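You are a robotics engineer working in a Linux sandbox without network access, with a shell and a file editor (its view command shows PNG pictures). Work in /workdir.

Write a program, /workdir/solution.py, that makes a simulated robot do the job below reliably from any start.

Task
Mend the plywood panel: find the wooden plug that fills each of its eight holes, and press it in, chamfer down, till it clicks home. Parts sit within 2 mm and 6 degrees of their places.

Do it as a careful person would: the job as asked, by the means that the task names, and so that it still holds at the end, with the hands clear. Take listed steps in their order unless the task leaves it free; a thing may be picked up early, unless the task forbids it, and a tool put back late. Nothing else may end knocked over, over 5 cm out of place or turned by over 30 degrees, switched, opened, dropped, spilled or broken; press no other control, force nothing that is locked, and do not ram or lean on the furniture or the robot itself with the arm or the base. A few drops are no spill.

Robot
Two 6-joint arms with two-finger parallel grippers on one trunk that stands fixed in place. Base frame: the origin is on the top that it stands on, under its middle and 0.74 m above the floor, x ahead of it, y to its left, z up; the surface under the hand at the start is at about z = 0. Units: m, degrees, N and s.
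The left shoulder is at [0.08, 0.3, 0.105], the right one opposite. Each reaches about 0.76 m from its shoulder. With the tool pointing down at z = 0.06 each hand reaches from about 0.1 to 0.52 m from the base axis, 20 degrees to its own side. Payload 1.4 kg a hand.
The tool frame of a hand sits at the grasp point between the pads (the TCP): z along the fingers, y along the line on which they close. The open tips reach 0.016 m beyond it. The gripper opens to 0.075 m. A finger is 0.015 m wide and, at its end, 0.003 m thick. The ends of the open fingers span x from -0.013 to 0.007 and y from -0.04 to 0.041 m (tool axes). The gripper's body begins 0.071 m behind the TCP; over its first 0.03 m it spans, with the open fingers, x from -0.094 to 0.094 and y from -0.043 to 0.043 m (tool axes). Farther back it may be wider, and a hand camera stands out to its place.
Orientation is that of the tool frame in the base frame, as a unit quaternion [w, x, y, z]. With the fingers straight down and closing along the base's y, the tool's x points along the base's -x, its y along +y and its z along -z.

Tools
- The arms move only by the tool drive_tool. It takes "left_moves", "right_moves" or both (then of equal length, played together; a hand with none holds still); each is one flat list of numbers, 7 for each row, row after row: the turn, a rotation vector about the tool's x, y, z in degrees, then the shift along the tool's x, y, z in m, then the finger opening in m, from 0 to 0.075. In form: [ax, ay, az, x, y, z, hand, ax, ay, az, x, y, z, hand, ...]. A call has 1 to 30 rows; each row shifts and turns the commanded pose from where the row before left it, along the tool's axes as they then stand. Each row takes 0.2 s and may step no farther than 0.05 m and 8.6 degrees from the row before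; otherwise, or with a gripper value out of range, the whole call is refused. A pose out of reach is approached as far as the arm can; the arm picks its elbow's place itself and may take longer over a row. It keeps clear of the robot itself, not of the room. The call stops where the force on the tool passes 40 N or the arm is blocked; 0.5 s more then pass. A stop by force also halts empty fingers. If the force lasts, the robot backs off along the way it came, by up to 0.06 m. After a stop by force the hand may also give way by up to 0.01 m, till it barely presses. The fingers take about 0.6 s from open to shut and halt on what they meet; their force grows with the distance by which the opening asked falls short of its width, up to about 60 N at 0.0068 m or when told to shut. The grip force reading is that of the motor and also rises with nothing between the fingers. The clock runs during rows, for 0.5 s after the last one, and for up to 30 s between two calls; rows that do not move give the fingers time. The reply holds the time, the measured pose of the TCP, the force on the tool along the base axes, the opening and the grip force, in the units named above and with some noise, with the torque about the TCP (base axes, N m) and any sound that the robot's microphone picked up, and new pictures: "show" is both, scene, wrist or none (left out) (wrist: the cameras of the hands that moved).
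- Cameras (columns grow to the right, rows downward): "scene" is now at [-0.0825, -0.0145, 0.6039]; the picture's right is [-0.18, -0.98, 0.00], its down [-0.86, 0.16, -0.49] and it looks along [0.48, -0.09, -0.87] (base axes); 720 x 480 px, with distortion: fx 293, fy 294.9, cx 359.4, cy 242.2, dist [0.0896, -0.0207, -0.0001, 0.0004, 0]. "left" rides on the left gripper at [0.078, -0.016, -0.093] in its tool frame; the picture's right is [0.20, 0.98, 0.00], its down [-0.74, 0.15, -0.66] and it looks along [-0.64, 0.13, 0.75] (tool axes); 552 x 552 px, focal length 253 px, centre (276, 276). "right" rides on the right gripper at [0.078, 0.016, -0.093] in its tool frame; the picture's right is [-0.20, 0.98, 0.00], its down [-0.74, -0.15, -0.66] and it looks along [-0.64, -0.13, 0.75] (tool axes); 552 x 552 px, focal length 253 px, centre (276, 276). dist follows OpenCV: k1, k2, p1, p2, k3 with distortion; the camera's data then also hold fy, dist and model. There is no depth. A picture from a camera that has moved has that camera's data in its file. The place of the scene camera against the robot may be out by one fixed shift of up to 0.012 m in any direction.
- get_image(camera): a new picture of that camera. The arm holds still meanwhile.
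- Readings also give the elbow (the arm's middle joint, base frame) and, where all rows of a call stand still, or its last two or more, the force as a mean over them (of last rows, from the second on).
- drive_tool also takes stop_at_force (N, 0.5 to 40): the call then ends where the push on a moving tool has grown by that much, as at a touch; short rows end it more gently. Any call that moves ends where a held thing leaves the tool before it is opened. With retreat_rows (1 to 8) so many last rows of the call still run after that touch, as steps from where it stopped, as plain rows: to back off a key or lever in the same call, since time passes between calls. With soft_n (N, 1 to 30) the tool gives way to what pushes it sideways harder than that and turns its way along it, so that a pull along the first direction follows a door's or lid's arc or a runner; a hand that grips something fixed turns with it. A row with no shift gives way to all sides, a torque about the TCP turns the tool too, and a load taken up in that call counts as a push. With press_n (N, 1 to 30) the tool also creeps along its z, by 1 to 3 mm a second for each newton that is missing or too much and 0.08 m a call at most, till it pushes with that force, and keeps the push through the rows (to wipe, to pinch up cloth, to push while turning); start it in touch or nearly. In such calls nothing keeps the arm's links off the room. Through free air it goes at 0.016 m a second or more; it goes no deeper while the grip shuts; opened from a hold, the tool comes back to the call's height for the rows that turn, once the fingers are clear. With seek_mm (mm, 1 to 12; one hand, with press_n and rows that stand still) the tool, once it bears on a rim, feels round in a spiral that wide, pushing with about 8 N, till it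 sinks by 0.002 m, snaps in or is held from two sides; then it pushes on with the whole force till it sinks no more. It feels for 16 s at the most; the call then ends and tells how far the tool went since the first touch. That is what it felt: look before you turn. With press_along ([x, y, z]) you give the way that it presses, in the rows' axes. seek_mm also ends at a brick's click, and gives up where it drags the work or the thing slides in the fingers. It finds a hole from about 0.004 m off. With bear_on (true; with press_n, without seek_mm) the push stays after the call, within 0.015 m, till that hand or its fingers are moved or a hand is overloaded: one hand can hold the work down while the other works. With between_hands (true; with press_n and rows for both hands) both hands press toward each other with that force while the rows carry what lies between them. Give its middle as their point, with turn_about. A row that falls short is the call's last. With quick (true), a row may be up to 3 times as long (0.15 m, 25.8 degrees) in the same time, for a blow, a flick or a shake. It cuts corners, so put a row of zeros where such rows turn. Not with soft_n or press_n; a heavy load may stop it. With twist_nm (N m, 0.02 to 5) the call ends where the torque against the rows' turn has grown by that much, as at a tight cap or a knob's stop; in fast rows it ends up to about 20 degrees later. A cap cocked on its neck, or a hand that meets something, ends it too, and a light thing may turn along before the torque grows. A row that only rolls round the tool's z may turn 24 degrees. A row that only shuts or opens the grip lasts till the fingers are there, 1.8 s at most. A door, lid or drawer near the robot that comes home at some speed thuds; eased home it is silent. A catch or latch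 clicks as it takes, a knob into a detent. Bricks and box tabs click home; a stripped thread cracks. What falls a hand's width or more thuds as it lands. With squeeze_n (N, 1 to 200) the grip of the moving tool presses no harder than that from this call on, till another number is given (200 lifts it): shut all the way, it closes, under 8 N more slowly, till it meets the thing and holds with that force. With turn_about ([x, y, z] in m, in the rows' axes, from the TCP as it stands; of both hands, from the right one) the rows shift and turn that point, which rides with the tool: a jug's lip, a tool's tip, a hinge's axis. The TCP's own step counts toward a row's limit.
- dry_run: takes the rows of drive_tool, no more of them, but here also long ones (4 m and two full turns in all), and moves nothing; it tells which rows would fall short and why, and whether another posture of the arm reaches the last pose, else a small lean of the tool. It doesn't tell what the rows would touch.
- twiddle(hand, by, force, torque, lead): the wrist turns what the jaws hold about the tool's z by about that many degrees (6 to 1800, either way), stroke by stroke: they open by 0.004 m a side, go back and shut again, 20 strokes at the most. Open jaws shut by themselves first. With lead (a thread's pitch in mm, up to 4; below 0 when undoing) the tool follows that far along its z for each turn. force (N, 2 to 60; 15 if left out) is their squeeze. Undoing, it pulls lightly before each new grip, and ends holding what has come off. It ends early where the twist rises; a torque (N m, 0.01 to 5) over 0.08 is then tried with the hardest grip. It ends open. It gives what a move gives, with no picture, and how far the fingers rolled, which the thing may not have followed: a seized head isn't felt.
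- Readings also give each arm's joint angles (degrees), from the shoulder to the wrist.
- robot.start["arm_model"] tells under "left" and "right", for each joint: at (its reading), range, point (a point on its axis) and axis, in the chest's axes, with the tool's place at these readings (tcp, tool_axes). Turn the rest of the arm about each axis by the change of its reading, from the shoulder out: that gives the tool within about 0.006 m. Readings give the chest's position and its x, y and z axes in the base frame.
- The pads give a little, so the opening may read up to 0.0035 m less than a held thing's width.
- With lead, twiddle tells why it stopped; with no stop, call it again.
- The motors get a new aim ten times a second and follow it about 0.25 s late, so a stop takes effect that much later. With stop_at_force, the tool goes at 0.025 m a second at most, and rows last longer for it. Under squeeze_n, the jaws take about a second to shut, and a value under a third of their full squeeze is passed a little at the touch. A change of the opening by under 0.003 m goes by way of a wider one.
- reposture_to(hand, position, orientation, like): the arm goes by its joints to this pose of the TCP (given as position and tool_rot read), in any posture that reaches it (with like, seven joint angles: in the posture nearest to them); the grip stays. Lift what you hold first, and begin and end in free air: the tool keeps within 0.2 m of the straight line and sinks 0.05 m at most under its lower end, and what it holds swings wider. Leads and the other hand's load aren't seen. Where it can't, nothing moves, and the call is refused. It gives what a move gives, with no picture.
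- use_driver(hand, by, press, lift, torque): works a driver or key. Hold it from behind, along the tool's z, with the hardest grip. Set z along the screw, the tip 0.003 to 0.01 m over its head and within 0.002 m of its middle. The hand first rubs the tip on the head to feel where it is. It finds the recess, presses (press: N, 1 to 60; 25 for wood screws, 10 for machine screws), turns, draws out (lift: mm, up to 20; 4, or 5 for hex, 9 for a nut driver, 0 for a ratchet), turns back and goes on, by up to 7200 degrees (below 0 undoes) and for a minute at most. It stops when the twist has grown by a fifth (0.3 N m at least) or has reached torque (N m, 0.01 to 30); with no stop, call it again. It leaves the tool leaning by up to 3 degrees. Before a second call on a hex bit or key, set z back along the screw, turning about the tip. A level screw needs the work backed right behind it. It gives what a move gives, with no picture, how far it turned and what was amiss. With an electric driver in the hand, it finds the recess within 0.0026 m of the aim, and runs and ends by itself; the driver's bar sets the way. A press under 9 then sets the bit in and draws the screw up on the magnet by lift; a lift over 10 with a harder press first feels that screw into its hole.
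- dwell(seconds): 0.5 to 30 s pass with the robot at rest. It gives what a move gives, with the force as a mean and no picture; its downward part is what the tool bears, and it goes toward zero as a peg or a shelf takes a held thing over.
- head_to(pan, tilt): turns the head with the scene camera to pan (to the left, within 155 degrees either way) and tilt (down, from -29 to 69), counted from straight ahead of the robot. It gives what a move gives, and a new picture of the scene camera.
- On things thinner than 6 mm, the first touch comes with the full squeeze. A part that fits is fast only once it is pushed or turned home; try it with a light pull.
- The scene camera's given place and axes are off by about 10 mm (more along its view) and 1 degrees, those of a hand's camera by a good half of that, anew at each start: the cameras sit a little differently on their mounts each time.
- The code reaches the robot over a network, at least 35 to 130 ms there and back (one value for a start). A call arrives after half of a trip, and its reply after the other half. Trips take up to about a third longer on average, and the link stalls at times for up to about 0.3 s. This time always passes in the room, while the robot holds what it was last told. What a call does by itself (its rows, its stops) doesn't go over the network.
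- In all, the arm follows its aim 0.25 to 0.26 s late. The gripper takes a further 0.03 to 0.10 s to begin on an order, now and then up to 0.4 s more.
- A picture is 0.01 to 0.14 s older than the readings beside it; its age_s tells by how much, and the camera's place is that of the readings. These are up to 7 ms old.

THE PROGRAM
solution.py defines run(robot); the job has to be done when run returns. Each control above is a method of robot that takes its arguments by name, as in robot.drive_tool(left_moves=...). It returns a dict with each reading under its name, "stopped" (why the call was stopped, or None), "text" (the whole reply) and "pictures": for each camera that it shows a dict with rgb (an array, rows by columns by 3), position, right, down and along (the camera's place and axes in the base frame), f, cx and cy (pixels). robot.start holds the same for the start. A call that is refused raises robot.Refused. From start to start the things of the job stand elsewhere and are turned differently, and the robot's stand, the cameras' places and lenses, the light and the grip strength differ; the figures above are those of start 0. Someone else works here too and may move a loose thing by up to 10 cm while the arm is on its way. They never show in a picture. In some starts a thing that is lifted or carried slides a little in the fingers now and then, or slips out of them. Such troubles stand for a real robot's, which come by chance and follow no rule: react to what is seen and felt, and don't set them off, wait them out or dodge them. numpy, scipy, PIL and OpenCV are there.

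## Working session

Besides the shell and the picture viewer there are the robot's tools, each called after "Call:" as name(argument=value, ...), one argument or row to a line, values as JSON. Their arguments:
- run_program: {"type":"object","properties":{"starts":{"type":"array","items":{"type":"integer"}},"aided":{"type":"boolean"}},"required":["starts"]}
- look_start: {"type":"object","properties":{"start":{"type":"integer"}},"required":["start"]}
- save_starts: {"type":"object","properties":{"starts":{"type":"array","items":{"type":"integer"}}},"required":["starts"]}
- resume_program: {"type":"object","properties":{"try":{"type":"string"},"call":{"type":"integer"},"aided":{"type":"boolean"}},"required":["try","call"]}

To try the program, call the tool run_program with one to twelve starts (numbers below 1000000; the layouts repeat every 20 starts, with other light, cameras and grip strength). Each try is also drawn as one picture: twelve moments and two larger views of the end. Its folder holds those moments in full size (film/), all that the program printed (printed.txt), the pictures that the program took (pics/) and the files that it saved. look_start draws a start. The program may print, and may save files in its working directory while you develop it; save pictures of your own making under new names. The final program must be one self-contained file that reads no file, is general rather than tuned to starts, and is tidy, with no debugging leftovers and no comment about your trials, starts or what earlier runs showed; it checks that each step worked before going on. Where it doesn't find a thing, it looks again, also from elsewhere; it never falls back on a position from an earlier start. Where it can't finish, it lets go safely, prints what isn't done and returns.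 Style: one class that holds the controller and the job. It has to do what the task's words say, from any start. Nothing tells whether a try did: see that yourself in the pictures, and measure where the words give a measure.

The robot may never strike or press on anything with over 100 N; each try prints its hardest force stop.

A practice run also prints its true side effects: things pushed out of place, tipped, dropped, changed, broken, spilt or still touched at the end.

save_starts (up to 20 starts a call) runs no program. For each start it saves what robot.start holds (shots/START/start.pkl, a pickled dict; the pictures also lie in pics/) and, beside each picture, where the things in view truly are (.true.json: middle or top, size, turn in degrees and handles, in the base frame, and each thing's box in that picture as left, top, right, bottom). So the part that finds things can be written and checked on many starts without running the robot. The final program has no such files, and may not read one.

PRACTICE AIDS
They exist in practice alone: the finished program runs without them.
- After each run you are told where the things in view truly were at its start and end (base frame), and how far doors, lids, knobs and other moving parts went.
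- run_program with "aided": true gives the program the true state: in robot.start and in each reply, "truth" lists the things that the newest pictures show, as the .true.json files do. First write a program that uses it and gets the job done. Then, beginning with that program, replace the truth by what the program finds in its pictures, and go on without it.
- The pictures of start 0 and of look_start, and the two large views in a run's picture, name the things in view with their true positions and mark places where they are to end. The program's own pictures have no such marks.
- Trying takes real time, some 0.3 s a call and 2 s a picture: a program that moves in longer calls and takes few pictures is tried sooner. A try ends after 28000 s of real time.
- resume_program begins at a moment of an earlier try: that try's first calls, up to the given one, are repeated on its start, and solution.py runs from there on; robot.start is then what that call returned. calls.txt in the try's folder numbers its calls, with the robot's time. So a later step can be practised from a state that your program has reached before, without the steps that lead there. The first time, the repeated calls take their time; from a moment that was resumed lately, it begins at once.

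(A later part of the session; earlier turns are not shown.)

```bash
cd /workdir; ls; ls dev runs; wc -l dev/a_head.py dev/b_arm.py dev/c_job.py dev/dbg.py; cat dev/mk.sh mk.sh 2>/dev/null
```

```text
dev
m0.png
m12.png
m16.png
m4.png
m8.png
mk.sh
pics
runs
shots
solution.py
start0
z.png
dev:
a_head.py
b_arm.py
ba.py
ba2.py
c_job.py
cal.py
cal2.py
caldata.pkl
cfg.json
dbg.py
dev.py
e1.py
e2.py
e3.py
e4.py
e5.py
e6.py
e7.py
e8.py
e9.py
held.pkl
holes.pkl
kin.py
lib0.py
lib1.py
mkcal.py
mkheld.py
off.py
t1.py
t10.py
t11.py
t12.py
t13.py
t14.py
t15.py
t16.py
t17.py
t18.py
t19.py
t2.py
t20.py
t21.py
t3.py
t4.py
t5.py
t6.py
t7.py
t8.py
t9.py
views.pkl
vis0.py

runs:
002_start0
003_start13
003_start16
003_start3
004_start3
005_start3
006_start1
007_start1
008_start1
009_start1
010_start1
011_start1
012_start1
013_start1
014_start1
015_start1
016_start1
017_start1
018_start1
019_start22
019_start24
019_start25
020_start25
  384 dev/a_head.py
  374 dev/b_arm.py
  409 dev/c_job.py
   51 dev/dbg.py
 1218 total
cd /workdir; cat dev/a_head.py dev/b_arm.py dev/c_*.py dev/dbg.py $1 > solution.py; python -m pyflakes solution.py 2>/dev/null | grep -v redefinition; python -c "import ast;ast.parse(open('solution.py').read())"
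```

```bash
cd /workdir; cat dev/a_head.py
```

```text
"""Mend the plywood panel: find the plug for each hole and press it home."""

import re
from itertools import product
from types import SimpleNamespace as Record

import cv2
import numpy as np
from scipy.ndimage import gaussian_filter1d, map_coordinates
from scipy.optimize import least_squares
from scipy.spatial.transform import Rotation

# The parts (m).
HOLE_COUNT = 8
PANEL = Record(kind="board", length=0.44, width=0.24)
PANEL_TOP = 0.024
HOLE_DEPTH = 0.0065
PLAY = 0.0007            # by so much a hole looks larger than its plug
PLUG_HEIGHT = 0.016
CHAMFER = 0.0024
BOAT_END = 0.0043        # width of a boat's blunt ends
TRAY_FLOOR = 0.004

# The hands (tool frame, m); a finger's y counts from its pad.
HANDS = ("left", "right")
JOINTS = [0, 1, 3, 4, 5, 6]
OPEN = 0.075
TIP = np.array([0.0062, 0.0015, 0.016])
FINGER = 1e-3 * np.array([[7, 0, 16], [7, 3, 16], [-4, 0, 16], [-4, 3, 16], [-12, 0, 6],
                          [-52, 0, -44], [13, 0, -65], [13, 22, -55], [-45, 22, -50]])
BODY_ROW = 395           # below this row a hand camera shows only the gripper and the far room
DOWN = np.diag([-1.0, 1.0, -1.0, 1.0])
BITE = 0.0065            # how far the fingertips reach down a plug's side
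TRAVEL = 0.075           # height of the tool at which a held plug clears the table's things

# How far an arm may differ from its model: joint zeros, sag of the joints per metre of lever,
# and turn and shift of its foot and of its camera.
DEG = np.pi / 180
ARM_SPREAD = np.r_[np.full(6, 3 * DEG), np.array([0.01, 2, 3, 10, 6, 0.01]) * DEG,
                   0.3 * DEG, 2 * DEG, 0.01 * DEG, 0.012, 0.012, 0.008,
                   np.full(3, 0.6 * DEG), np.full(3, 0.008)]
# How far a plug may be from its expected pose (turn and shift in its own frame).
SNUG = np.array([0.05 * DEG, 0.1 * DEG, 1.5 * DEG, 0.0015, 0.0007, 0.0005])     # as it was gripped
SLID = np.array([0.05 * DEG, 7 * DEG, 1.5 * DEG, 0.005, 0.0007, 0.003])         # slid in the fingers
LOOSE = np.array([2 * DEG, 3 * DEG, 3 * DEG, 0.003, 0.003, 0.0015])            # let go on the panel
TUMBLED = np.array([9 * DEG, 9 * DEG, 6 * DEG, 0.003, 0.003, 0.003])           # dropped


# ---------------------------------------------------------------- poses and outlines

def motion(step):
    """The pose made of a rotation vector and a shift."""
    pose = np.eye(4)
    pose[:3, :3] = cv2.Rodrigues(np.array(step[:3], float))[0]
    pose[:3, 3] = step[3:]
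    return pose


def step_of(pose):
    return np.r_[Rotation.from_matrix(pose[:3, :3]).as_rotvec(), pose[:3, 3]]


def inverse(pose):
    back = np.eye(4)
    back[:3, :3] = pose[:3, :3].T
    back[:3, 3] = -pose[:3, :3].T @ pose[:3, 3]
    return back


def shift(x, y, z):
    return motion([0, 0, 0, x, y, z])


def level(x, y, z, yaw):
    return motion([0, 0, yaw, x, y, z])


def yaw_of(pose):
    return np.arctan2(pose[1, 0], pose[0, 0])


def wrap(angle, period=2 * np.pi):
    return (angle + period / 2) % period - period / 2


def carry(pose, points):
    return points @ pose[:3, :3].T + pose[:3, 3]


def outline(shape, count=72):
    """Points round a shape in its own plane, with their outward normals."""
    half, side = shape.length / 2, shape.width / 2
    along = 1 - (np.arange(count // 2) + 0.5) * 4 / count
    if shape.kind == "board":
        points = np.r_[np.c_[np.full(len(along), half), -along * side],
                       np.c_[along * half, np.full(len(along), side)]]
        normals = np.repeat(np.eye(2), len(along), axis=0)
    elif shape.kind == "boat":
        bulge = side - BOAT_END / 2
        radius = (half ** 2 + bulge ** 2) / (2 * bulge)
        sines = along[1:-1] * half / radius
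        normals = np.c_[sines, np.sqrt(1 - sines ** 2)]
        end = np.c_[np.full(5, half), np.linspace(-0.25, 0.25, 5) * BOAT_END]
        points = np.r_[radius * normals + [0, side - radius], end]
        normals = np.r_[normals, np.tile([1, 0], (5, 1))]
    else:
        straight = along[1::3] if shape.kind == "oval" else along[:0]
        angles = np.pi * ((np.arange(len(along) - len(straight)) + 0.5)
                          / (len(along) - len(straight)) - 0.5)
        normals = np.r_[np.c_[np.cos(angles), np.sin(angles)], np.tile([0, 1], (len(straight), 1))]
        points = side * normals + np.outer(np.r_[np.ones(len(angles)), straight], [half - side, 0])
    return (np.pad(np.r_[points, -points], ((0, 0), (0, 1))),
            np.pad(np.r_[normals, -normals], ((0, 0), (0, 1))))


def placed(shape, pose):
    points, normals = outline(shape)
    return carry(pose, points), normals @ pose[:3, :3].T


# ---------------------------------------------------------------- pictures

def project(view, points):
    """Pixels of points given in the camera's frame."""
    ray = points[:, :2] / np.maximum(points[:, 2:], 1e-3)
    r2 = np.minimum((ray ** 2).sum(1, keepdims=True), 3.0)
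    return ray * (1 + view.bend[0] * r2 + view.bend[1] * r2 ** 2) * view.focal + view.centre


def pixels(view, points):
    return project(view, carry(inverse(view.pose), points))


def overhead(view, frame, half_x, half_y, cell):
    """The picture as seen from straight above the plane of a frame, and where that is known."""
    xs, ys = np.meshgrid(np.arange(-half_x, half_x, cell), np.arange(-half_y, half_y, cell))
    uv = pixels(view, carry(frame, np.c_[xs.ravel(), ys.ravel(), np.zeros(xs.size)]))
    uv = np.clip(uv, -9, 4000).reshape(*xs.shape, 2).astype(np.float32)
    known = cv2.remap(view.clear, uv, None, cv2.INTER_NEAREST) > 0
    return cv2.remap(view.rgb, uv, None, cv2.INTER_LINEAR), known, np.dstack([xs, ys])


def woody(rgb):
    """Where a picture has the warm colour of wood, lit or shaded."""
    red, blue = rgb[..., 0], rgb[..., 2]
    return (red - blue > 0.17 * red + 9) | ((red > 225) & (red > blue))


def bluish(rgb):
    """Where a picture has the colour of the table."""
    return rgb[..., 2] - rgb[..., 0] > 0.16 * (rgb[..., 2] + rgb[..., 0]) + 2


def lit_wood(rgb, known):
    wood = woody(rgb) & known
    return wood & (rgb[..., 0] > 0.6 * np.percentile(rgb[..., 0][wood], 80)) if wood.any() else wood


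def blobs(mask, known):
    """The patches of a mask that lie wholly in the known part of the picture."""
    count, labels = cv2.connectedComponents(mask.astype(np.uint8), connectivity=4)
    unknown = np.pad(~known[1:-1, 1:-1], 1, constant_values=True).astype(np.uint8)
    cut = set(np.unique(labels[cv2.dilate(unknown, np.ones((3, 3), np.uint8)) > 0]))
    sizes = np.bincount(labels.ravel())
    return [labels == k for k in range(1, count) if k not in cut and sizes[k] >= 6]


def spread_of(points):
    """Middle, direction, length and width of a patch of points."""
    middle = points.mean(0)
    axis = np.linalg.eigh(np.cov(points.T))[1][:, 1]
    return (middle, wrap(np.arctan2(axis[1], axis[0]), np.pi),
            np.ptp(points @ axis), np.ptp(points @ [-axis[1], axis[0]]))


def crossings(view, pose, points, normals, reach):
    """The lines of pixels that cross an outline at a pose in the camera's frame."""
    inside = carry(pose, points)
    uv = project(view, inside)
    tangent = project(view, carry(pose, points + 1e-4 * np.cross([0, 0, 1], normals))) - uv
    across = np.c_[tangent[:, 1], -tangent[:, 0]] / (np.hypot(*tangent.T)[:, None] + 1e-12)
    outward = project(view, carry(pose, points + 1e-4 * normals)) - uv
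    across *= np.sign((outward * across).sum(1))[:, None]
    steps = np.arange(-reach - 2, reach + 2.01, 0.25)
    track = (uv[:, None] + steps[None, :, None] * across[:, None]).T[::-1]
    clear = map_coordinates(view.clear, track, order=0).T > 0
    red, blue = (map_coordinates(view.rgb[..., k], track, order=1, mode="nearest").T for k in (0, 2))
    # A blurred edge is symmetric only in linear light.
    top = np.maximum(red, blue).max(1, keepdims=True) + 1
    red, blue = (0.6 * top * (side / top) ** 2.2 for side in (red, blue))
    return Record(uv=uv, across=across, steps=steps, red=red, blue=blue,
                  seen=(inside[:, 2] > 0.03) & clear[:, np.abs(steps) <= 1.5].all(1),
                  usable=clear & np.roll(clear, 4, 1) & np.roll(clear, -4, 1) & (np.abs(steps) <= reach))


def summits(lines, slope):
    return lines.usable & (slope >= np.roll(slope, 1, 1)) & (slope > np.roll(slope, -1, 1))


def edges_at(lines, slope, chosen):
    """The pixels of the chosen summits of a slope, to a fraction of a step."""
    chosen = np.clip(chosen, 1, len(lines.steps) - 2)
    before, at, after = (slope[np.arange(len(chosen)), chosen + k] for k in (-1, 0, 1))
    offset = lines.steps[chosen] + 0.125 * (before - after) / np.minimum(before - 2 * at + after, -1e-6)
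    return lines.uv + offset[:, None] * lines.across


def rim_edges(lines):
    """On each line, the last step up to bright wood: the pixels, and which lines have one."""
    slope = 4 * gaussian_filter1d(lines.red, max(2.5, (lines.steps[-1] - 2) / 3), axis=1, order=1)
    peaks = summits(lines, slope) & (slope > np.maximum(0.45 * (slope * lines.usable).max(1, keepdims=True), 4))
    last = len(lines.steps) - 1 - np.argmax(peaks[:, ::-1], 1)
    return edges_at(lines, slope, last), lines.seen & peaks.any(1)


def any_edges(lines):
    """On each line, the clearest near step in brightness or colour, whichever way it goes."""
    red, blue = (4 * gaussian_filter1d(side, 2.5, axis=1, order=1) for side in (lines.red, lines.blue))
    slope = np.hypot(red, red - blue)
    merit = summits(lines, slope) * (slope > 4) * np.sqrt(slope) / (1 + (lines.steps / 1.5) ** 2)
    return edges_at(lines, slope, merit.argmax(1)), lines.seen & (merit.max(1) > 0)


def fit_outline(view, guess, points, normals, spread, reaches, edges=rim_edges, start=np.zeros(6)):
    """Fit an outline to the picture's edges, from a guess of its pose that holds to a spread.

    Poses are in the camera's frame, and a short normal marks a vague edge. Gives the pose, the information that the picture holds
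    about it, and the share of the visible outline that lies on an edge.
    """
    step, prior = start, np.diag(1 / np.asarray(spread) ** 2)
    for reach in reaches:
        lines = crossings(view, guess @ motion(step), points, normals, reach)
        edge, found = edges(lines)
        edge, used = edge[found], points[found]
        across = (lines.across * np.linalg.norm(normals, axis=1, keepdims=True))[found]
        for _ in range(4):
            pose = guess @ motion(step)
            inside = carry(pose, used)
            miss = ((project(view, inside) - edge) * across).sum(1)
            pull = across * view.focal / inside[:, 2:]
            pull = np.c_[pull, -(pull * inside[:, :2]).sum(1) / inside[:, 2]] @ pose[:3, :3]
            jacobian = np.c_[np.cross(used, pull), pull]
            weighted = jacobian.T / ((reach / 4) ** 2 + miss ** 2)
            information = weighted @ jacobian
            change = np.linalg.solve(information + prior, -weighted @ miss - prior @ step)
            step = step_of(motion(step) @ motion(change))
    return Record(pose=guess @ motion(step), information=information, seen=int(lines.seen.sum()),
                  support=(np.abs(miss) < 0.8).sum() / max(lines.seen.sum(), 1))


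def plug_edges(shape, camera):
    """The edges of a plug that a camera sees: its top's rim, and the foot of the near wall."""
    points, normals = outline(shape)
    toward = camera - points
    shown = (toward * normals).sum(1) / toward[:, 2]
    far, near = shown < -0.03, shown > 0.13
    return (np.r_[points[far], points[near] - [0, 0, PLUG_HEIGHT - CHAMFER],
                  points[near] - 0.0002 * normals[near]],
            np.r_[normals[far], normals[near], 0.4 * normals[near]])


def fit_plug(view, shape, guess, spread):
    """Fit a plug to a picture, trying all poses of its top within about twice a spread."""
    guess = inverse(view.pose) @ guess
    points, normals = plug_edges(shape, inverse(guess)[:3, 3])
    lines = crossings(view, guess, points, normals, 2)
    red, blue = (cv2.GaussianBlur(view.rgb[..., k], None, 1.0) for k in (0, 2))
    slopes = np.dstack([*np.gradient(red)[::-1], *np.gradient(red - blue)[::-1]]) * view.clear[..., None]
    random, steps, width = np.random.default_rng(0), np.zeros((1, 6)), 1.0
    for count in (1500, 600, 300):
        steps = steps[random.integers(len(steps), size=count)] + width * random.normal(size=(count, 6))
        turns = Rotation.from_rotvec(steps[:, :3] * spread[:3]).as_matrix()
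        tried = points @ turns.transpose(0, 2, 1) + (steps[:, None, 3:] * spread[3:])
        uv = project(view, carry(guess, tried.reshape(-1, 3))).reshape(count, -1, 2)
        slope = cv2.remap(slopes, uv.astype(np.float32), None, cv2.INTER_LINEAR)
        slope = np.linalg.norm((slope.reshape(count, -1, 2, 2) * lines.across[:, None]).sum(3), axis=2)
        merit = (slope / (slope + 15)).sum(1) - 0.25 * (steps ** 2).sum(1)
        steps, width = steps[np.argsort(-merit)[:12]], width / 3
    fit = fit_outline(view, guess, points, normals, spread, (2, 2, 2), any_edges, steps[0] * spread)
    fit.pose = view.pose @ fit.pose
    return fit


def fingertips(views, expected):
    """The pixels of both open fingertips: they stay dark while the background changes."""
    still = np.percentile([view.rgb.max(2) for view in views], 80, axis=0).astype(np.float32)
    tips = []
    for u, v in np.round(expected).astype(int):
        patch = cv2.resize(still[v - 30:v + 30, u - 30:u + 30], None, fx=4, fy=4)
        finger = np.percentile(patch[-40:], 10)
        labels = cv2.connectedComponents((patch < (np.median(patch[:60]) + finger) / 2).astype(np.uint8))[1]
        low = labels[-1][labels[-1] > 0]
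        if not len(low):
            return None
        rows, columns = np.nonzero(labels == np.bincount(low).argmax())
        if rows.min() < 8 or np.ptp(columns[rows < rows.min() + 24]) > 56:
            return None
        tips.append([u - 30 + (columns[rows < rows.min() + 6].mean() - 1.5) / 4,
                     v - 30 + (rows.min() - 2) / 4])
    return np.array(tips)


def locate_panel(view, centre, half, yaws):
    """The level pose at which the panel's shape best covers wood that has holes in it."""
    cell = 0.004
    rgb, known, grid = overhead(view, level(*centre, PANEL_TOP, 0), half, half, cell)
    wood = lit_wood(rgb, known)
    other = known & ~wood & (rgb[..., 2] > rgb[..., 0] + 8)
    score = wood.astype(np.float32) - other
    holes = np.zeros_like(score)
    for blob in blobs(~wood, known):
        if blob.sum() * cell ** 2 < 0.003 and rgb[blob].mean(0)[0] > rgb[blob].mean(0)[2]:
            holes += blob / blob.sum()
    span = np.arange(-70, 71) * cell
    best = None
    for yaw in yaws:
        u = np.abs(span[None] * np.cos(yaw) + span[:, None] * np.sin(yaw)) - PANEL.length / 2
        v = np.abs(span[:, None] * np.cos(yaw) - span[None] * np.sin(yaw)) - PANEL.width / 2
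        inside, rim = np.maximum(u, v) < 0, np.maximum(u, v) < 0.03
        fit = cv2.filter2D(score, -1, (2.0 * inside - rim) / inside.sum(), borderType=0)
        count = cv2.filter2D(holes, -1, 1.0 * inside, borderType=0)
        fit = np.where(count > 0.9, fit + 0.1 * count, -1)
        at = np.unravel_index(fit.argmax(), fit.shape)
        if fit[at] > (0.3 if best is None else best[0]):
            best = fit[at], level(*(centre + grid[at]), PANEL_TOP, yaw)
    return None if best is None else best[1]


def cover(grid, points):
    """The cells of an overhead grid that lie within the convex hull of some points."""
    cell = grid[0, 1, 0] - grid[0, 0, 0]
    corners = np.round((points[:, :2] - grid[0, 0]) / cell * 16).astype(np.int32)
    mask = np.zeros(grid.shape[:2], np.uint8)
    return cv2.fillConvexPoly(mask, cv2.convexHull(corners), 1, shift=4) > 0


def match_plug(view, blob, grid, top, shape):
    """Fit a plug, lying flat with its top at some height, to a patch of wood seen from above."""
    patch, camera = grid[blob], view.pose[:3, 3]
    middle, yaw, _, _ = spread_of(patch)
    away = (middle - camera[:2]) / np.linalg.norm(middle - camera[:2])
    aside = np.array([-away[1], away[0]])
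    pose = level(0, 0, top, yaw)
    rim = placed(shape, pose)[0][:, :2]
    pose[:2, 3] = (away * ((patch @ away).max() - (rim @ away).max())
                   + aside * ((patch @ aside).max() + (patch @ aside).min()) / 2)
    fit = fit_plug(view, shape, pose, np.array([0.3 * DEG, 0.3 * DEG, 6 * DEG, 0.002, 0.002, 0.0004]))
    rim = placed(shape, fit.pose)[0]
    foot = rim - [0, 0, PLUG_HEIGHT]
    face = cover(grid, on_plane(camera, rim, top))
    whole = cover(grid, on_plane(camera, np.r_[rim, foot], top))
    misfit = ((face & ~blob).sum() + (blob & ~whole).sum()) / max(face.sum(), 1)
    return Record(pose=fit.pose, misfit=misfit, support=fit.support)


def find_plug(view, shape, centre, top):
    """Search round a place for a plug by its edges alone, lying anyhow at about some height."""
    cell, half = 0.001, 0.15
    rgb, known, grid = overhead(view, level(*centre, top, 0), half, half, cell)
    red, blue = (np.log(cv2.GaussianBlur(rgb[..., k], None, 1.2) + 20) for k in (0, 2))
    slopes = np.array([np.gradient(red)[::-1], np.gradient(2 * (red - blue))[::-1]])
    known = cv2.erode(known.astype(np.uint8), np.ones((3, 3), np.uint8))
    edges = [np.hypot(*(slopes[:, 0] * np.cos(a) + slopes[:, 1] * np.sin(a))) for a in np.arange(12) * 15 * DEG]
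    edges = [np.where(known, edge / (edge + 0.03), 0.25) for edge in edges]
    yaws = np.arange(0, 1 if shape.kind == "round" else 180, 7.5) * DEG
    merits = np.zeros((len(yaws), *known.shape), np.float32)
    for merit, yaw in zip(merits, yaws):
        for point, normal in zip(*placed(shape, level(0, 0, 0, yaw))):
            edge = edges[round(np.arctan2(normal[1], normal[0]) / (15 * DEG)) % 12]
            merit += np.roll(edge, -np.round(point[1::-1] / cell).astype(int), (0, 1))
    merits *= woody(cv2.blur(rgb, (7, 7))) * known * (np.abs(grid).max(2) < half - shape.length / 2)
    fits = []
    for _ in range(4):
        turn, row, column = np.unravel_index(merits.argmax(), merits.shape)
        merits[:, np.linalg.norm(grid - grid[row, column], axis=2) < 0.008] = 0
        for drop, spread in product((0, 0.007), (LOOSE, TUMBLED)):
            point = on_plane(view.pose[:3, 3], np.r_[centre + grid[row, column], top], top - drop)
            fits.append(fit_plug(view, shape, level(*point, yaws[turn]), spread))
    return max(fits, key=lambda fit: fit.support * min(fit.seen, 60))


def on_plane(camera, points, height):
    """Where the rays from a camera through some points meet a level plane."""
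    return camera + (points - camera) * (height - camera[2]) / (points[..., 2:] - camera[2])
```

```bash
cd /workdir; cat dev/b_arm.py
```

```text
class PanelMender:
    """The controller and the job."""

    def __init__(self, robot):
        self.robot = robot
        self.reading = robot.start
        self.arms = {hand: self.new_arm(hand) for hand in HANDS}
        self.panel = None        # pose of the middle of its top
        self.holes = []
        self.working = None      # the hand that is out over the table
        self.held = None         # the plug in that hand
        self.fast = False        # whether the last plug was heard to click home

    # ------------------------------------------------------------ the arms' model

    def new_arm(self, hand):
        start = self.robot.start
        model, chest = start["arm_model"][hand], np.array(start["chest position"])
        axes = np.array(model["axis"])[JOINTS]
        home = shift(*(chest + model["tcp"]))
        home[:3, :3] = Rotation.from_matrix(np.array(model["tool_axes"]).T).as_matrix()
        return Record(at=np.radians(model["at"])[JOINTS], limits=np.radians(model["range"])[JOINTS],
                      points=chest + np.array(model["point"])[JOINTS], home=home,
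                      axes=axes / np.linalg.norm(axes, axis=1, keepdims=True),
                      mount=inverse(self.read_pose(hand)) @ self.camera_pose(start["pictures"][hand]),
                      errors=np.zeros(len(ARM_SPREAD)), aim=self.read_pose(hand), opening=OPEN,
                      sightings=[], tips=None)

    @staticmethod
    def camera_pose(picture):
        pose = shift(*picture["position"])
        axes = np.c_[picture["right"], picture["down"], picture["along"]]
        pose[:3, :3] = Rotation.from_matrix(axes).as_matrix()
        return pose

    def read_pose(self, hand):
        pose = shift(*self.reading[hand + "_position"])
        pose[:3, :3] = Rotation.from_quat(np.roll(self.reading[hand + "_tool_rot"], -1)).as_matrix()
        return pose

    def chain(self, hand, joints):
        """The tool's pose as the motors reckon it, and the joints' points and axes."""
        arm, pose, points, axes = self.arms[hand], np.eye(4), [], []
        for point, axis, angle in zip(arm.points, arm.axes, joints - arm.at):
            points.append(carry(pose, point))
            axes.append(pose[:3, :3] @ axis)
            turn = motion([*(axis * angle), 0, 0, 0])
            turn[:3, 3] = point - turn[:3, :3] @ point
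            pose = pose @ turn
        return pose @ arm.home, np.array(points), np.array(axes)

    def true_pose(self, hand, joints, errors=None):
        """Where the tool truly is at these joint readings."""
        errors = self.arms[hand].errors if errors is None else errors
        _, points, axes = self.chain(hand, joints)
        lever = points[5] - points
        sag = errors[6:12] * (lever[:, 0] * axes[:, 1] - lever[:, 1] * axes[:, 0])
        foot = shift(*points[0])
        return foot @ motion(errors[12:18]) @ inverse(foot) @ self.chain(hand, joints + errors[:6] + sag)[0]

    def true_mount(self, hand, errors=None):
        arm = self.arms[hand]
        return arm.mount @ motion((arm.errors if errors is None else errors)[18:])

    def solve(self, hand, pose, joints, true=True):
        """The joint readings that put the tool at a pose, or None."""
        for _ in range(40):
            read, points, axes = self.chain(hand, joints)
            now = self.true_pose(hand, joints) if true else read
            miss = np.r_[0.3 * step_of(pose @ inverse(now))[:3], pose[:3, 3] - now[:3, 3]]
            if np.linalg.norm(miss) < 1e-5:
                return joints
            jacobian = np.r_[0.3 * axes.T, np.cross(axes, read[:3, 3] - points).T]
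            change = np.linalg.solve(jacobian.T @ jacobian + 1e-5 * np.eye(6), jacobian.T @ miss)
            joints = joints + change * min(1, 0.4 / np.abs(change).max())
        return None

    def joints(self, hand, read=None):
        """The joint readings, made finer by a reading of the tool's pose."""
        rough = np.radians(self.reading[hand + "_joint angles"])[JOINTS]
        fine = self.solve(hand, self.read_pose(hand) if read is None else read, rough, true=False)
        return rough if fine is None else fine

    def tool(self, hand):
        return self.true_pose(hand, self.joints(hand))

    def bearing(self, hand, point):
        x, y = point[:2] - self.arms[hand].points[0, :2]
        return np.arctan2(y, x)

    def posture(self, hand, pose):
        """Joint readings for a pose, off the robot's body, the joints' ends and a stretched elbow."""
        arm, bearing = self.arms[hand], self.bearing(hand, pose[:3, 3])
        body = carry(pose, np.linspace([-0.06, 0, -0.09], [0.07, 0, -0.09], 6))[:, :2]
        if np.hypot(*body.T).min() < 0.085 or np.hypot(*(body - arm.points[0, :2]).T).min() < 0.11:
            return None
        seed = arm.at.copy()
        seed[0] += bearing * arm.axes[0, 2]
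        seed[5] += wrap(yaw_of(pose @ DOWN) - bearing) * arm.axes[5, 2]
        joints = self.solve(hand, pose, seed)
        if joints is None or joints[2] < 52 * DEG:
            return None
        free = (joints > arm.limits[:, 0] + 3 * DEG) & (joints < arm.limits[:, 1] - 3 * DEG)
        return joints if free.all() else None

    def leaning(self, hand, point, heading, lean):
        """The tool at a point with its camera looking along a heading, fingers leaning outward."""
        bearing = self.bearing(hand, point)
        return (level(*point, bearing) @ motion([0, -lean, 0, 0, 0, 0])
                @ level(0, 0, 0, heading - bearing) @ DOWN)

    def upright(self, hand, point, heading, most=45):
        """The pose at a point and heading that leans least, or None if it is out of reach."""
        for lean in np.arange(0, most + 1, 3) * DEG:
            pose = self.leaning(hand, point, heading, lean)
            if self.posture(hand, pose) is not None:
                return pose
        return None

    # ------------------------------------------------------------ moving

    def drive(self, hand, aims, opening=None, rest=1, **options):
        """Send the commanded pose through a list of aims; tells whether it got through."""
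        arm, rows = self.arms[hand], []
        arm.opening = arm.opening if opening is None else float(np.clip(opening, 0, OPEN))
        for aim in list(aims) + [(list(aims) or [arm.aim])[-1]] * rest:
            step = step_of(inverse(arm.aim) @ aim)
            rows.append([*np.degrees(step[:3]).tolist(), *step[3:].tolist(), arm.opening])
            arm.aim = aim
        for first in range(0, len(rows), 30):
            moves = {hand + "_moves": sum(rows[first:first + 30], [])}
            self.reading = self.robot.drive_tool(**moves, **options)
            for sound in re.findall("snap|click|pop", str(self.reading.get("heard"))):
                self.fast = sound != "pop"
            if self.reading["stopped"] or "out of reach" in self.reading["text"]:
                arm.aim = self.read_pose(hand)
                return False
        return True

    def move(self, hand, pose, pace=0.035, opening=None):
        """Take the tool to a pose, straight if it is near and by the joints if it is far."""
        arm = self.arms[hand]
        goal = None if pose is None else self.posture(hand, pose)
        if goal is None:
            raise RuntimeError(f"a place is out of the {hand} hand's reach")
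        begin = self.solve(hand, arm.aim, self.joints(hand), true=False)
        begin = self.joints(hand) if begin is None else begin
        end = self.chain(hand, goal)[0]
        way = step_of(inverse(arm.aim) @ end)
        near = np.linalg.norm(way[3:]) < 0.07 and np.abs(goal - begin).max() < 25 * DEG
        for count in range(1, 200):
            parts = np.arange(1, count + 1) / count
            aims = [arm.aim @ motion(way * part) if near else
                    self.chain(hand, begin + (goal - begin) * part)[0] for part in parts]
            for aim, part in zip(aims, parts):
                aim[2, 3] = arm.aim[2, 3] + part * (end[2, 3] - arm.aim[2, 3])
            steps = np.array([step_of(inverse(a) @ b) for a, b in zip([arm.aim] + aims, aims)])
            if (np.linalg.norm(steps[:, :3], axis=1).max() < 8.4 * DEG
                    and np.linalg.norm(steps[:, 3:], axis=1).max() < pace):
                break
        arrived = self.drive(hand, aims, opening)
        self.check_hold(hand)
        if not arrived:
            raise RuntimeError(f"the {hand} hand was stopped: {self.reading['stopped']}")

    def land(self, hand, pose, heights):
        """Lower the tool toward a pose in steps that steer it against the joints' friction."""
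        most = np.repeat([3 * DEG, 0.008], 3)
        for height in heights:
            goal = self.chain(hand, self.solve(hand, shift(0, 0, height) @ pose, self.joints(hand)))[0]
            miss = step_of(inverse(self.read_pose(hand)) @ goal)
            self.drive(hand, [self.arms[hand].aim @ motion(np.clip(0.8 * miss, -most, most))], rest=0)

    def rise(self, hand, height=TRAVEL):
        """Lift the tool straight up, and draw it in a little if it is at the end of its reach."""
        here = self.tool(hand)
        if here[2, 3] < height - 0.008:
            inward = np.r_[self.arms[hand].points[0, :2] - here[:2, 3], 0]
            for part in np.arange(0, 0.2, 0.01):
                pose = shift(*(part * inward + [0, 0, height - here[2, 3]])) @ here
                if self.posture(hand, pose) is not None:
                    return self.move(hand, pose, pace=0.015)
            self.drive(hand, [shift(0, 0, z) @ self.arms[hand].aim for z in (0.015, 0.03, 0.045)])

    def travel(self, hand, pose, opening=None):
        """Go to a pose above the table's things, with the other hand out of the way."""
        if self.working not in (None, hand):
            self.park(self.working)
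        self.working = hand
        self.rise(hand)
        self.move(hand, pose, opening=opening)
        arm, read = self.arms[hand], self.read_pose(hand)
        drift = step_of(inverse(arm.aim) @ read)
        if np.linalg.norm(drift[:3]) > 1.5 * DEG:
            arm.aim = read
        elif np.linalg.norm(drift[3:]) > 0.004:
            arm.aim = shift(*(read - arm.aim)[:3, 3]) @ arm.aim

    def park(self, hand):
        foot = self.arms[hand].points[0]
        point = np.array([foot[0] + 0.28, 1.45 * foot[1], 0.13])
        self.rise(hand)
        self.move(hand, self.upright(hand, point, self.bearing(hand, point)))

    # ------------------------------------------------------------ seeing

    def look(self, camera):
        """A new picture, with the camera's true pose and the part that the hand leaves clear."""
        return self.view_of(camera, self.robot.get_image(camera=camera))

    def view_of(self, camera, reply):
        picture = reply["pictures"][camera]
        view = Record(hand=camera, rgb=picture["rgb"].astype(np.float32),
                      focal=np.array([picture["f"], picture.get("fy", picture["f"])]),
                      centre=np.array([picture["cx"], picture["cy"]]),
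                      bend=picture.get("dist", [0, 0]), pose=self.camera_pose(picture),
                      clear=np.ones(picture["rgb"].shape[:2], np.uint8))
        if camera in HANDS:
            view.joints = self.joints(camera, view.pose @ inverse(self.arms[camera].mount))
            view.opening = self.reading[camera + "_opening"]
            self.register(view)
        return view

    def register(self, view):
        """Bring a hand camera's pose and its mask of the fingers up to the present calibration."""
        mount = self.true_mount(view.hand)
        view.tool = self.true_pose(view.hand, view.joints)
        view.pose = view.tool @ mount
        hidden = np.zeros_like(view.clear)
        for side in (-1, 1):
            finger = (FINGER + [0, view.opening / 2, 0]) * [1, side, 1]
            corners = np.round(project(view, carry(inverse(mount), finger))).astype(np.int32)
            cv2.fillConvexPoly(hidden, cv2.convexHull(corners), 1)
        margin = 31 if self.arms[view.hand].tips is None else 5
        view.clear = 1 - cv2.dilate(hidden, np.ones((margin, margin), np.uint8))
        view.clear[BODY_ROW:] = 0

    def tip_pixels(self, view, errors=None):
        tips = (TIP + [0, view.opening / 2, 0]) * [[1, -1, 1], [1, 1, 1]]
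        return project(view, carry(inverse(self.true_mount(view.hand, errors)), tips))

    # ------------------------------------------------------------ the panel

    def panel_outline(self, view, pose, holes):
        """The rims of the holes and those edges of the panel that face away from the camera."""
        points, normals = outline(PANEL)
        camera = inverse(pose)[:3, 3]
        away = ((points - camera) * normals).sum(1) > 0.005
        parts = [(points[away], -normals[away])] + [placed(hole, hole.pose) for hole in holes]
        return [np.concatenate(part) for part in zip(*parts)]

    def fit_panel(self, view, spread, reaches):
        guess = inverse(view.pose) @ self.panel
        holes = [hole for hole in self.holes if not hole.filled]
        return fit_outline(view, guess, *self.panel_outline(view, guess, holes), spread, reaches)

    def calibrate(self, hand, move_panel):
        """Fit the arm's errors, and the panel's place if asked, to what its camera has seen."""
        arm, size = self.arms[hand], len(ARM_SPREAD)
        weights = []
        for view in arm.sightings:
            back = inverse(view.fit.pose)
            lever = np.cross(back[:3, 3], np.eye(3)).T
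            noise = np.block([[np.eye(3), np.zeros((3, 3))], [lever, np.eye(3)]]) * np.repeat([0.13 * DEG, 0.0004], 3)
            covariance = np.linalg.inv(view.fit.information + np.eye(6)) + noise @ noise.T
            weights.append(np.linalg.inv(np.linalg.cholesky(covariance)))

        def unpack(x):
            return x[:size] * ARM_SPREAD, self.panel @ level(*(0.03 * x[size:size + 2]), 0, 0.1 * x[-1]) if move_panel else self.panel

        def misses(x):
            errors, panel = unpack(x)
            mount = self.true_mount(hand, errors)
            poses = [weight @ step_of(inverse(self.true_pose(hand, view.joints, errors) @ mount @ view.fit.pose) @ panel)
                     for view, weight in zip(arm.sightings, weights)]
            tips = [] if arm.tips is None else (self.tip_pixels(arm.sightings[0], errors) - arm.tips).ravel() / 0.4
            return np.concatenate([x, *poses, tips])

        x = np.r_[arm.errors / ARM_SPREAD, np.zeros(3 * move_panel)]
        arm.errors, self.panel = unpack(least_squares(misses, x, loss="soft_l1", f_scale=3, max_nfev=6).x)
        for view in arm.sightings:
            self.register(view)

    def note_holes(self, view):
        """Add the holes that a picture shows for the first time."""
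        frame = view.pose @ view.fit.pose
        rgb, known, grid = overhead(view, frame, PANEL.length / 2 - 0.005, PANEL.width / 2 - 0.005, 0.001)
        for blob in blobs(~lit_wood(rgb, known), known):
            middle, yaw, length, width = spread_of(grid[blob])
            new = all(np.hypot(*(hole.pose[:2, 3] - middle)) > 0.03 for hole in self.holes)
            if new and 0.012 < width < 0.06 and length < 0.12 and blob.sum() * 1e-6 > 0.6 * length * width:
                self.holes.append(Record(kind="round" if length < 1.35 * width else "oval", length=length + 0.001,
                                         width=width + 0.001, pose=level(*middle, 0, yaw), filled=False, plug=None, last=None, tries=0))

    def measure_hole(self, hole, views, reach):
        """Fit a hole's place, size and kind of shape to its rim in all pictures of the panel."""
        rim = []
        for view in views:
            edge, found = rim_edges(crossings(view, view.fit.pose, *placed(hole, hole.pose), reach))
            camera = inverse(view.fit.pose)
            rays = np.c_[(edge[found] - view.centre) / view.focal, np.ones(found.sum())] @ camera[:3, :3].T
            depth = -camera[2, 3] / rays[:, 2:]
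            rim.append(np.c_[camera[:2, 3] + rays[:, :2] * depth, view.focal[0] / depth])
        rim = np.concatenate(rim)

        def shaped(kind, x):
            return Record(kind=kind, length=x[3 if kind != "round" else 4], width=x[4], pose=level(x[0], x[1], 0, x[2] * (kind != "round")))

        def misses(x, kind):
            points, normals = (part[:, :2] for part in placed(shaped(kind, x), shaped(kind, x).pose))
            nearest = ((rim[:, None, :2] - points) ** 2).sum(2).argmin(1)
            return ((rim[:, :2] - points[nearest]) * normals[nearest]).sum(1) * rim[:, 2]

        x = np.r_[hole.pose[:2, 3], yaw_of(hole.pose), hole.length, hole.width]
        fits = {kind: least_squares(misses, x, args=(kind,), loss="cauchy", f_scale=reach / 5, x_scale=[1, 1, 30, 1, 1], max_nfev=12)
                for kind in (["round"] if hole.kind == "round" else ["oval", "boat"])}
        kind = min(fits, key=lambda name: fits[name].cost)
        vars(hole).update(vars(shaped(kind, fits[kind].x)))

    def sight_panel(self, hand, point, heading, lean):
        """Look at the panel from a pose, and improve the arm's calibration by it."""
        arm = self.arms[hand]
        pose = self.leaning(hand, point, heading, lean)
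        if self.posture(hand, pose) is None:
            pose = self.upright(hand, point, heading)
        if pose is None:
            return
        self.travel(hand, pose, OPEN)
        view = self.look(hand)
        rough = len(arm.sightings) < 2
        guess = self.panel
        if rough:
            guess = locate_panel(view, self.panel[:2, 3], 0.32, yaw_of(self.panel) + np.arange(-8, 9, 2) * DEG)
            if guess is None:
                return
        guess = inverse(view.pose) @ guess
        view.fit = fit_outline(view, guess, *self.panel_outline(view, guess, self.holes),
                               np.repeat([5 * DEG, 0.02], 3), (30, 24, 16, 10, 6, 3, 2) if rough else (16, 10, 6, 3, 2))
        if view.fit.support > 0.6 and view.fit.seen > 30:
            arm.sightings.append(view)
            if len(arm.sightings) >= 3:
                arm.tips = fingertips(arm.sightings, self.tip_pixels(view))
            self.calibrate(hand, hand == "right")
        return view

    def survey(self):
        """Find the panel, map its holes and calibrate the right arm on it."""
        self.panel = locate_panel(self.view_of("scene", self.robot.start), np.array([0.35, -0.1]), 0.7, np.arange(-180, 0, 3) * DEG)
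        views = self.arms["right"].sightings
        for across, along, height, roll, lean in [(0.03, 0, 0.15, 0, 6), (0.02, 0.09, 0.13, 70, 0), (-0.05, 0.12, 0.09, 80, 0), (0.07, 0.13, 0.08, 60, 0), (0.1, 0.06, 0.12, 0, 25),
                                                  (-0.04, 0, 0.10, 0, -10), (0.08, -0.1, 0.08, 0, 0), (0.05, -0.12, 0.17, -60, 20), (-0.04, -0.12, 0.08, -80, 0), (0.03, 0, 0.09, -90, 0)]:
            point = np.r_[self.panel[:2, 3] + [across, along], height]
            count = len(views)
            self.sight_panel("right", point, self.bearing("right", point) + roll * DEG, lean * DEG)
            if len(views) >= 3 and len(views) > count:
                self.refine_map(views, 4)
        for _ in range(2):
            self.refine_map(views, 2)
        self.calibrate("right", True)

    def refine_map(self, views, reach):
        for view in views:
            self.note_holes(view)
        for hole in self.holes:
            self.measure_hole(hole, views, reach)
        for view in views:
            view.fit = fit_outline(view, view.fit.pose, *self.panel_outline(view, view.fit.pose, self.holes), np.repeat([1 * DEG, 0.004], 3), (reach, 2))

    def calibrate_left(self):
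        for x, y, height, roll, lean in [(-0.02, 0.2, 0.14, -20, 15), (0.04, 0.2, 0.09, -50, 15), (-0.1, 0.17, 0.08, 20, 0), (-0.06, 0.14, 0.12, 50, 25), (0.06, 0.26, 0.13, -80, 5), (0.0, 0.12, 0.10, -15, 30)]:
            point = np.r_[self.panel[:2, 3] + [x, y], height]
            self.sight_panel("left", point, self.bearing("left", point) + roll * DEG, lean * DEG)
```

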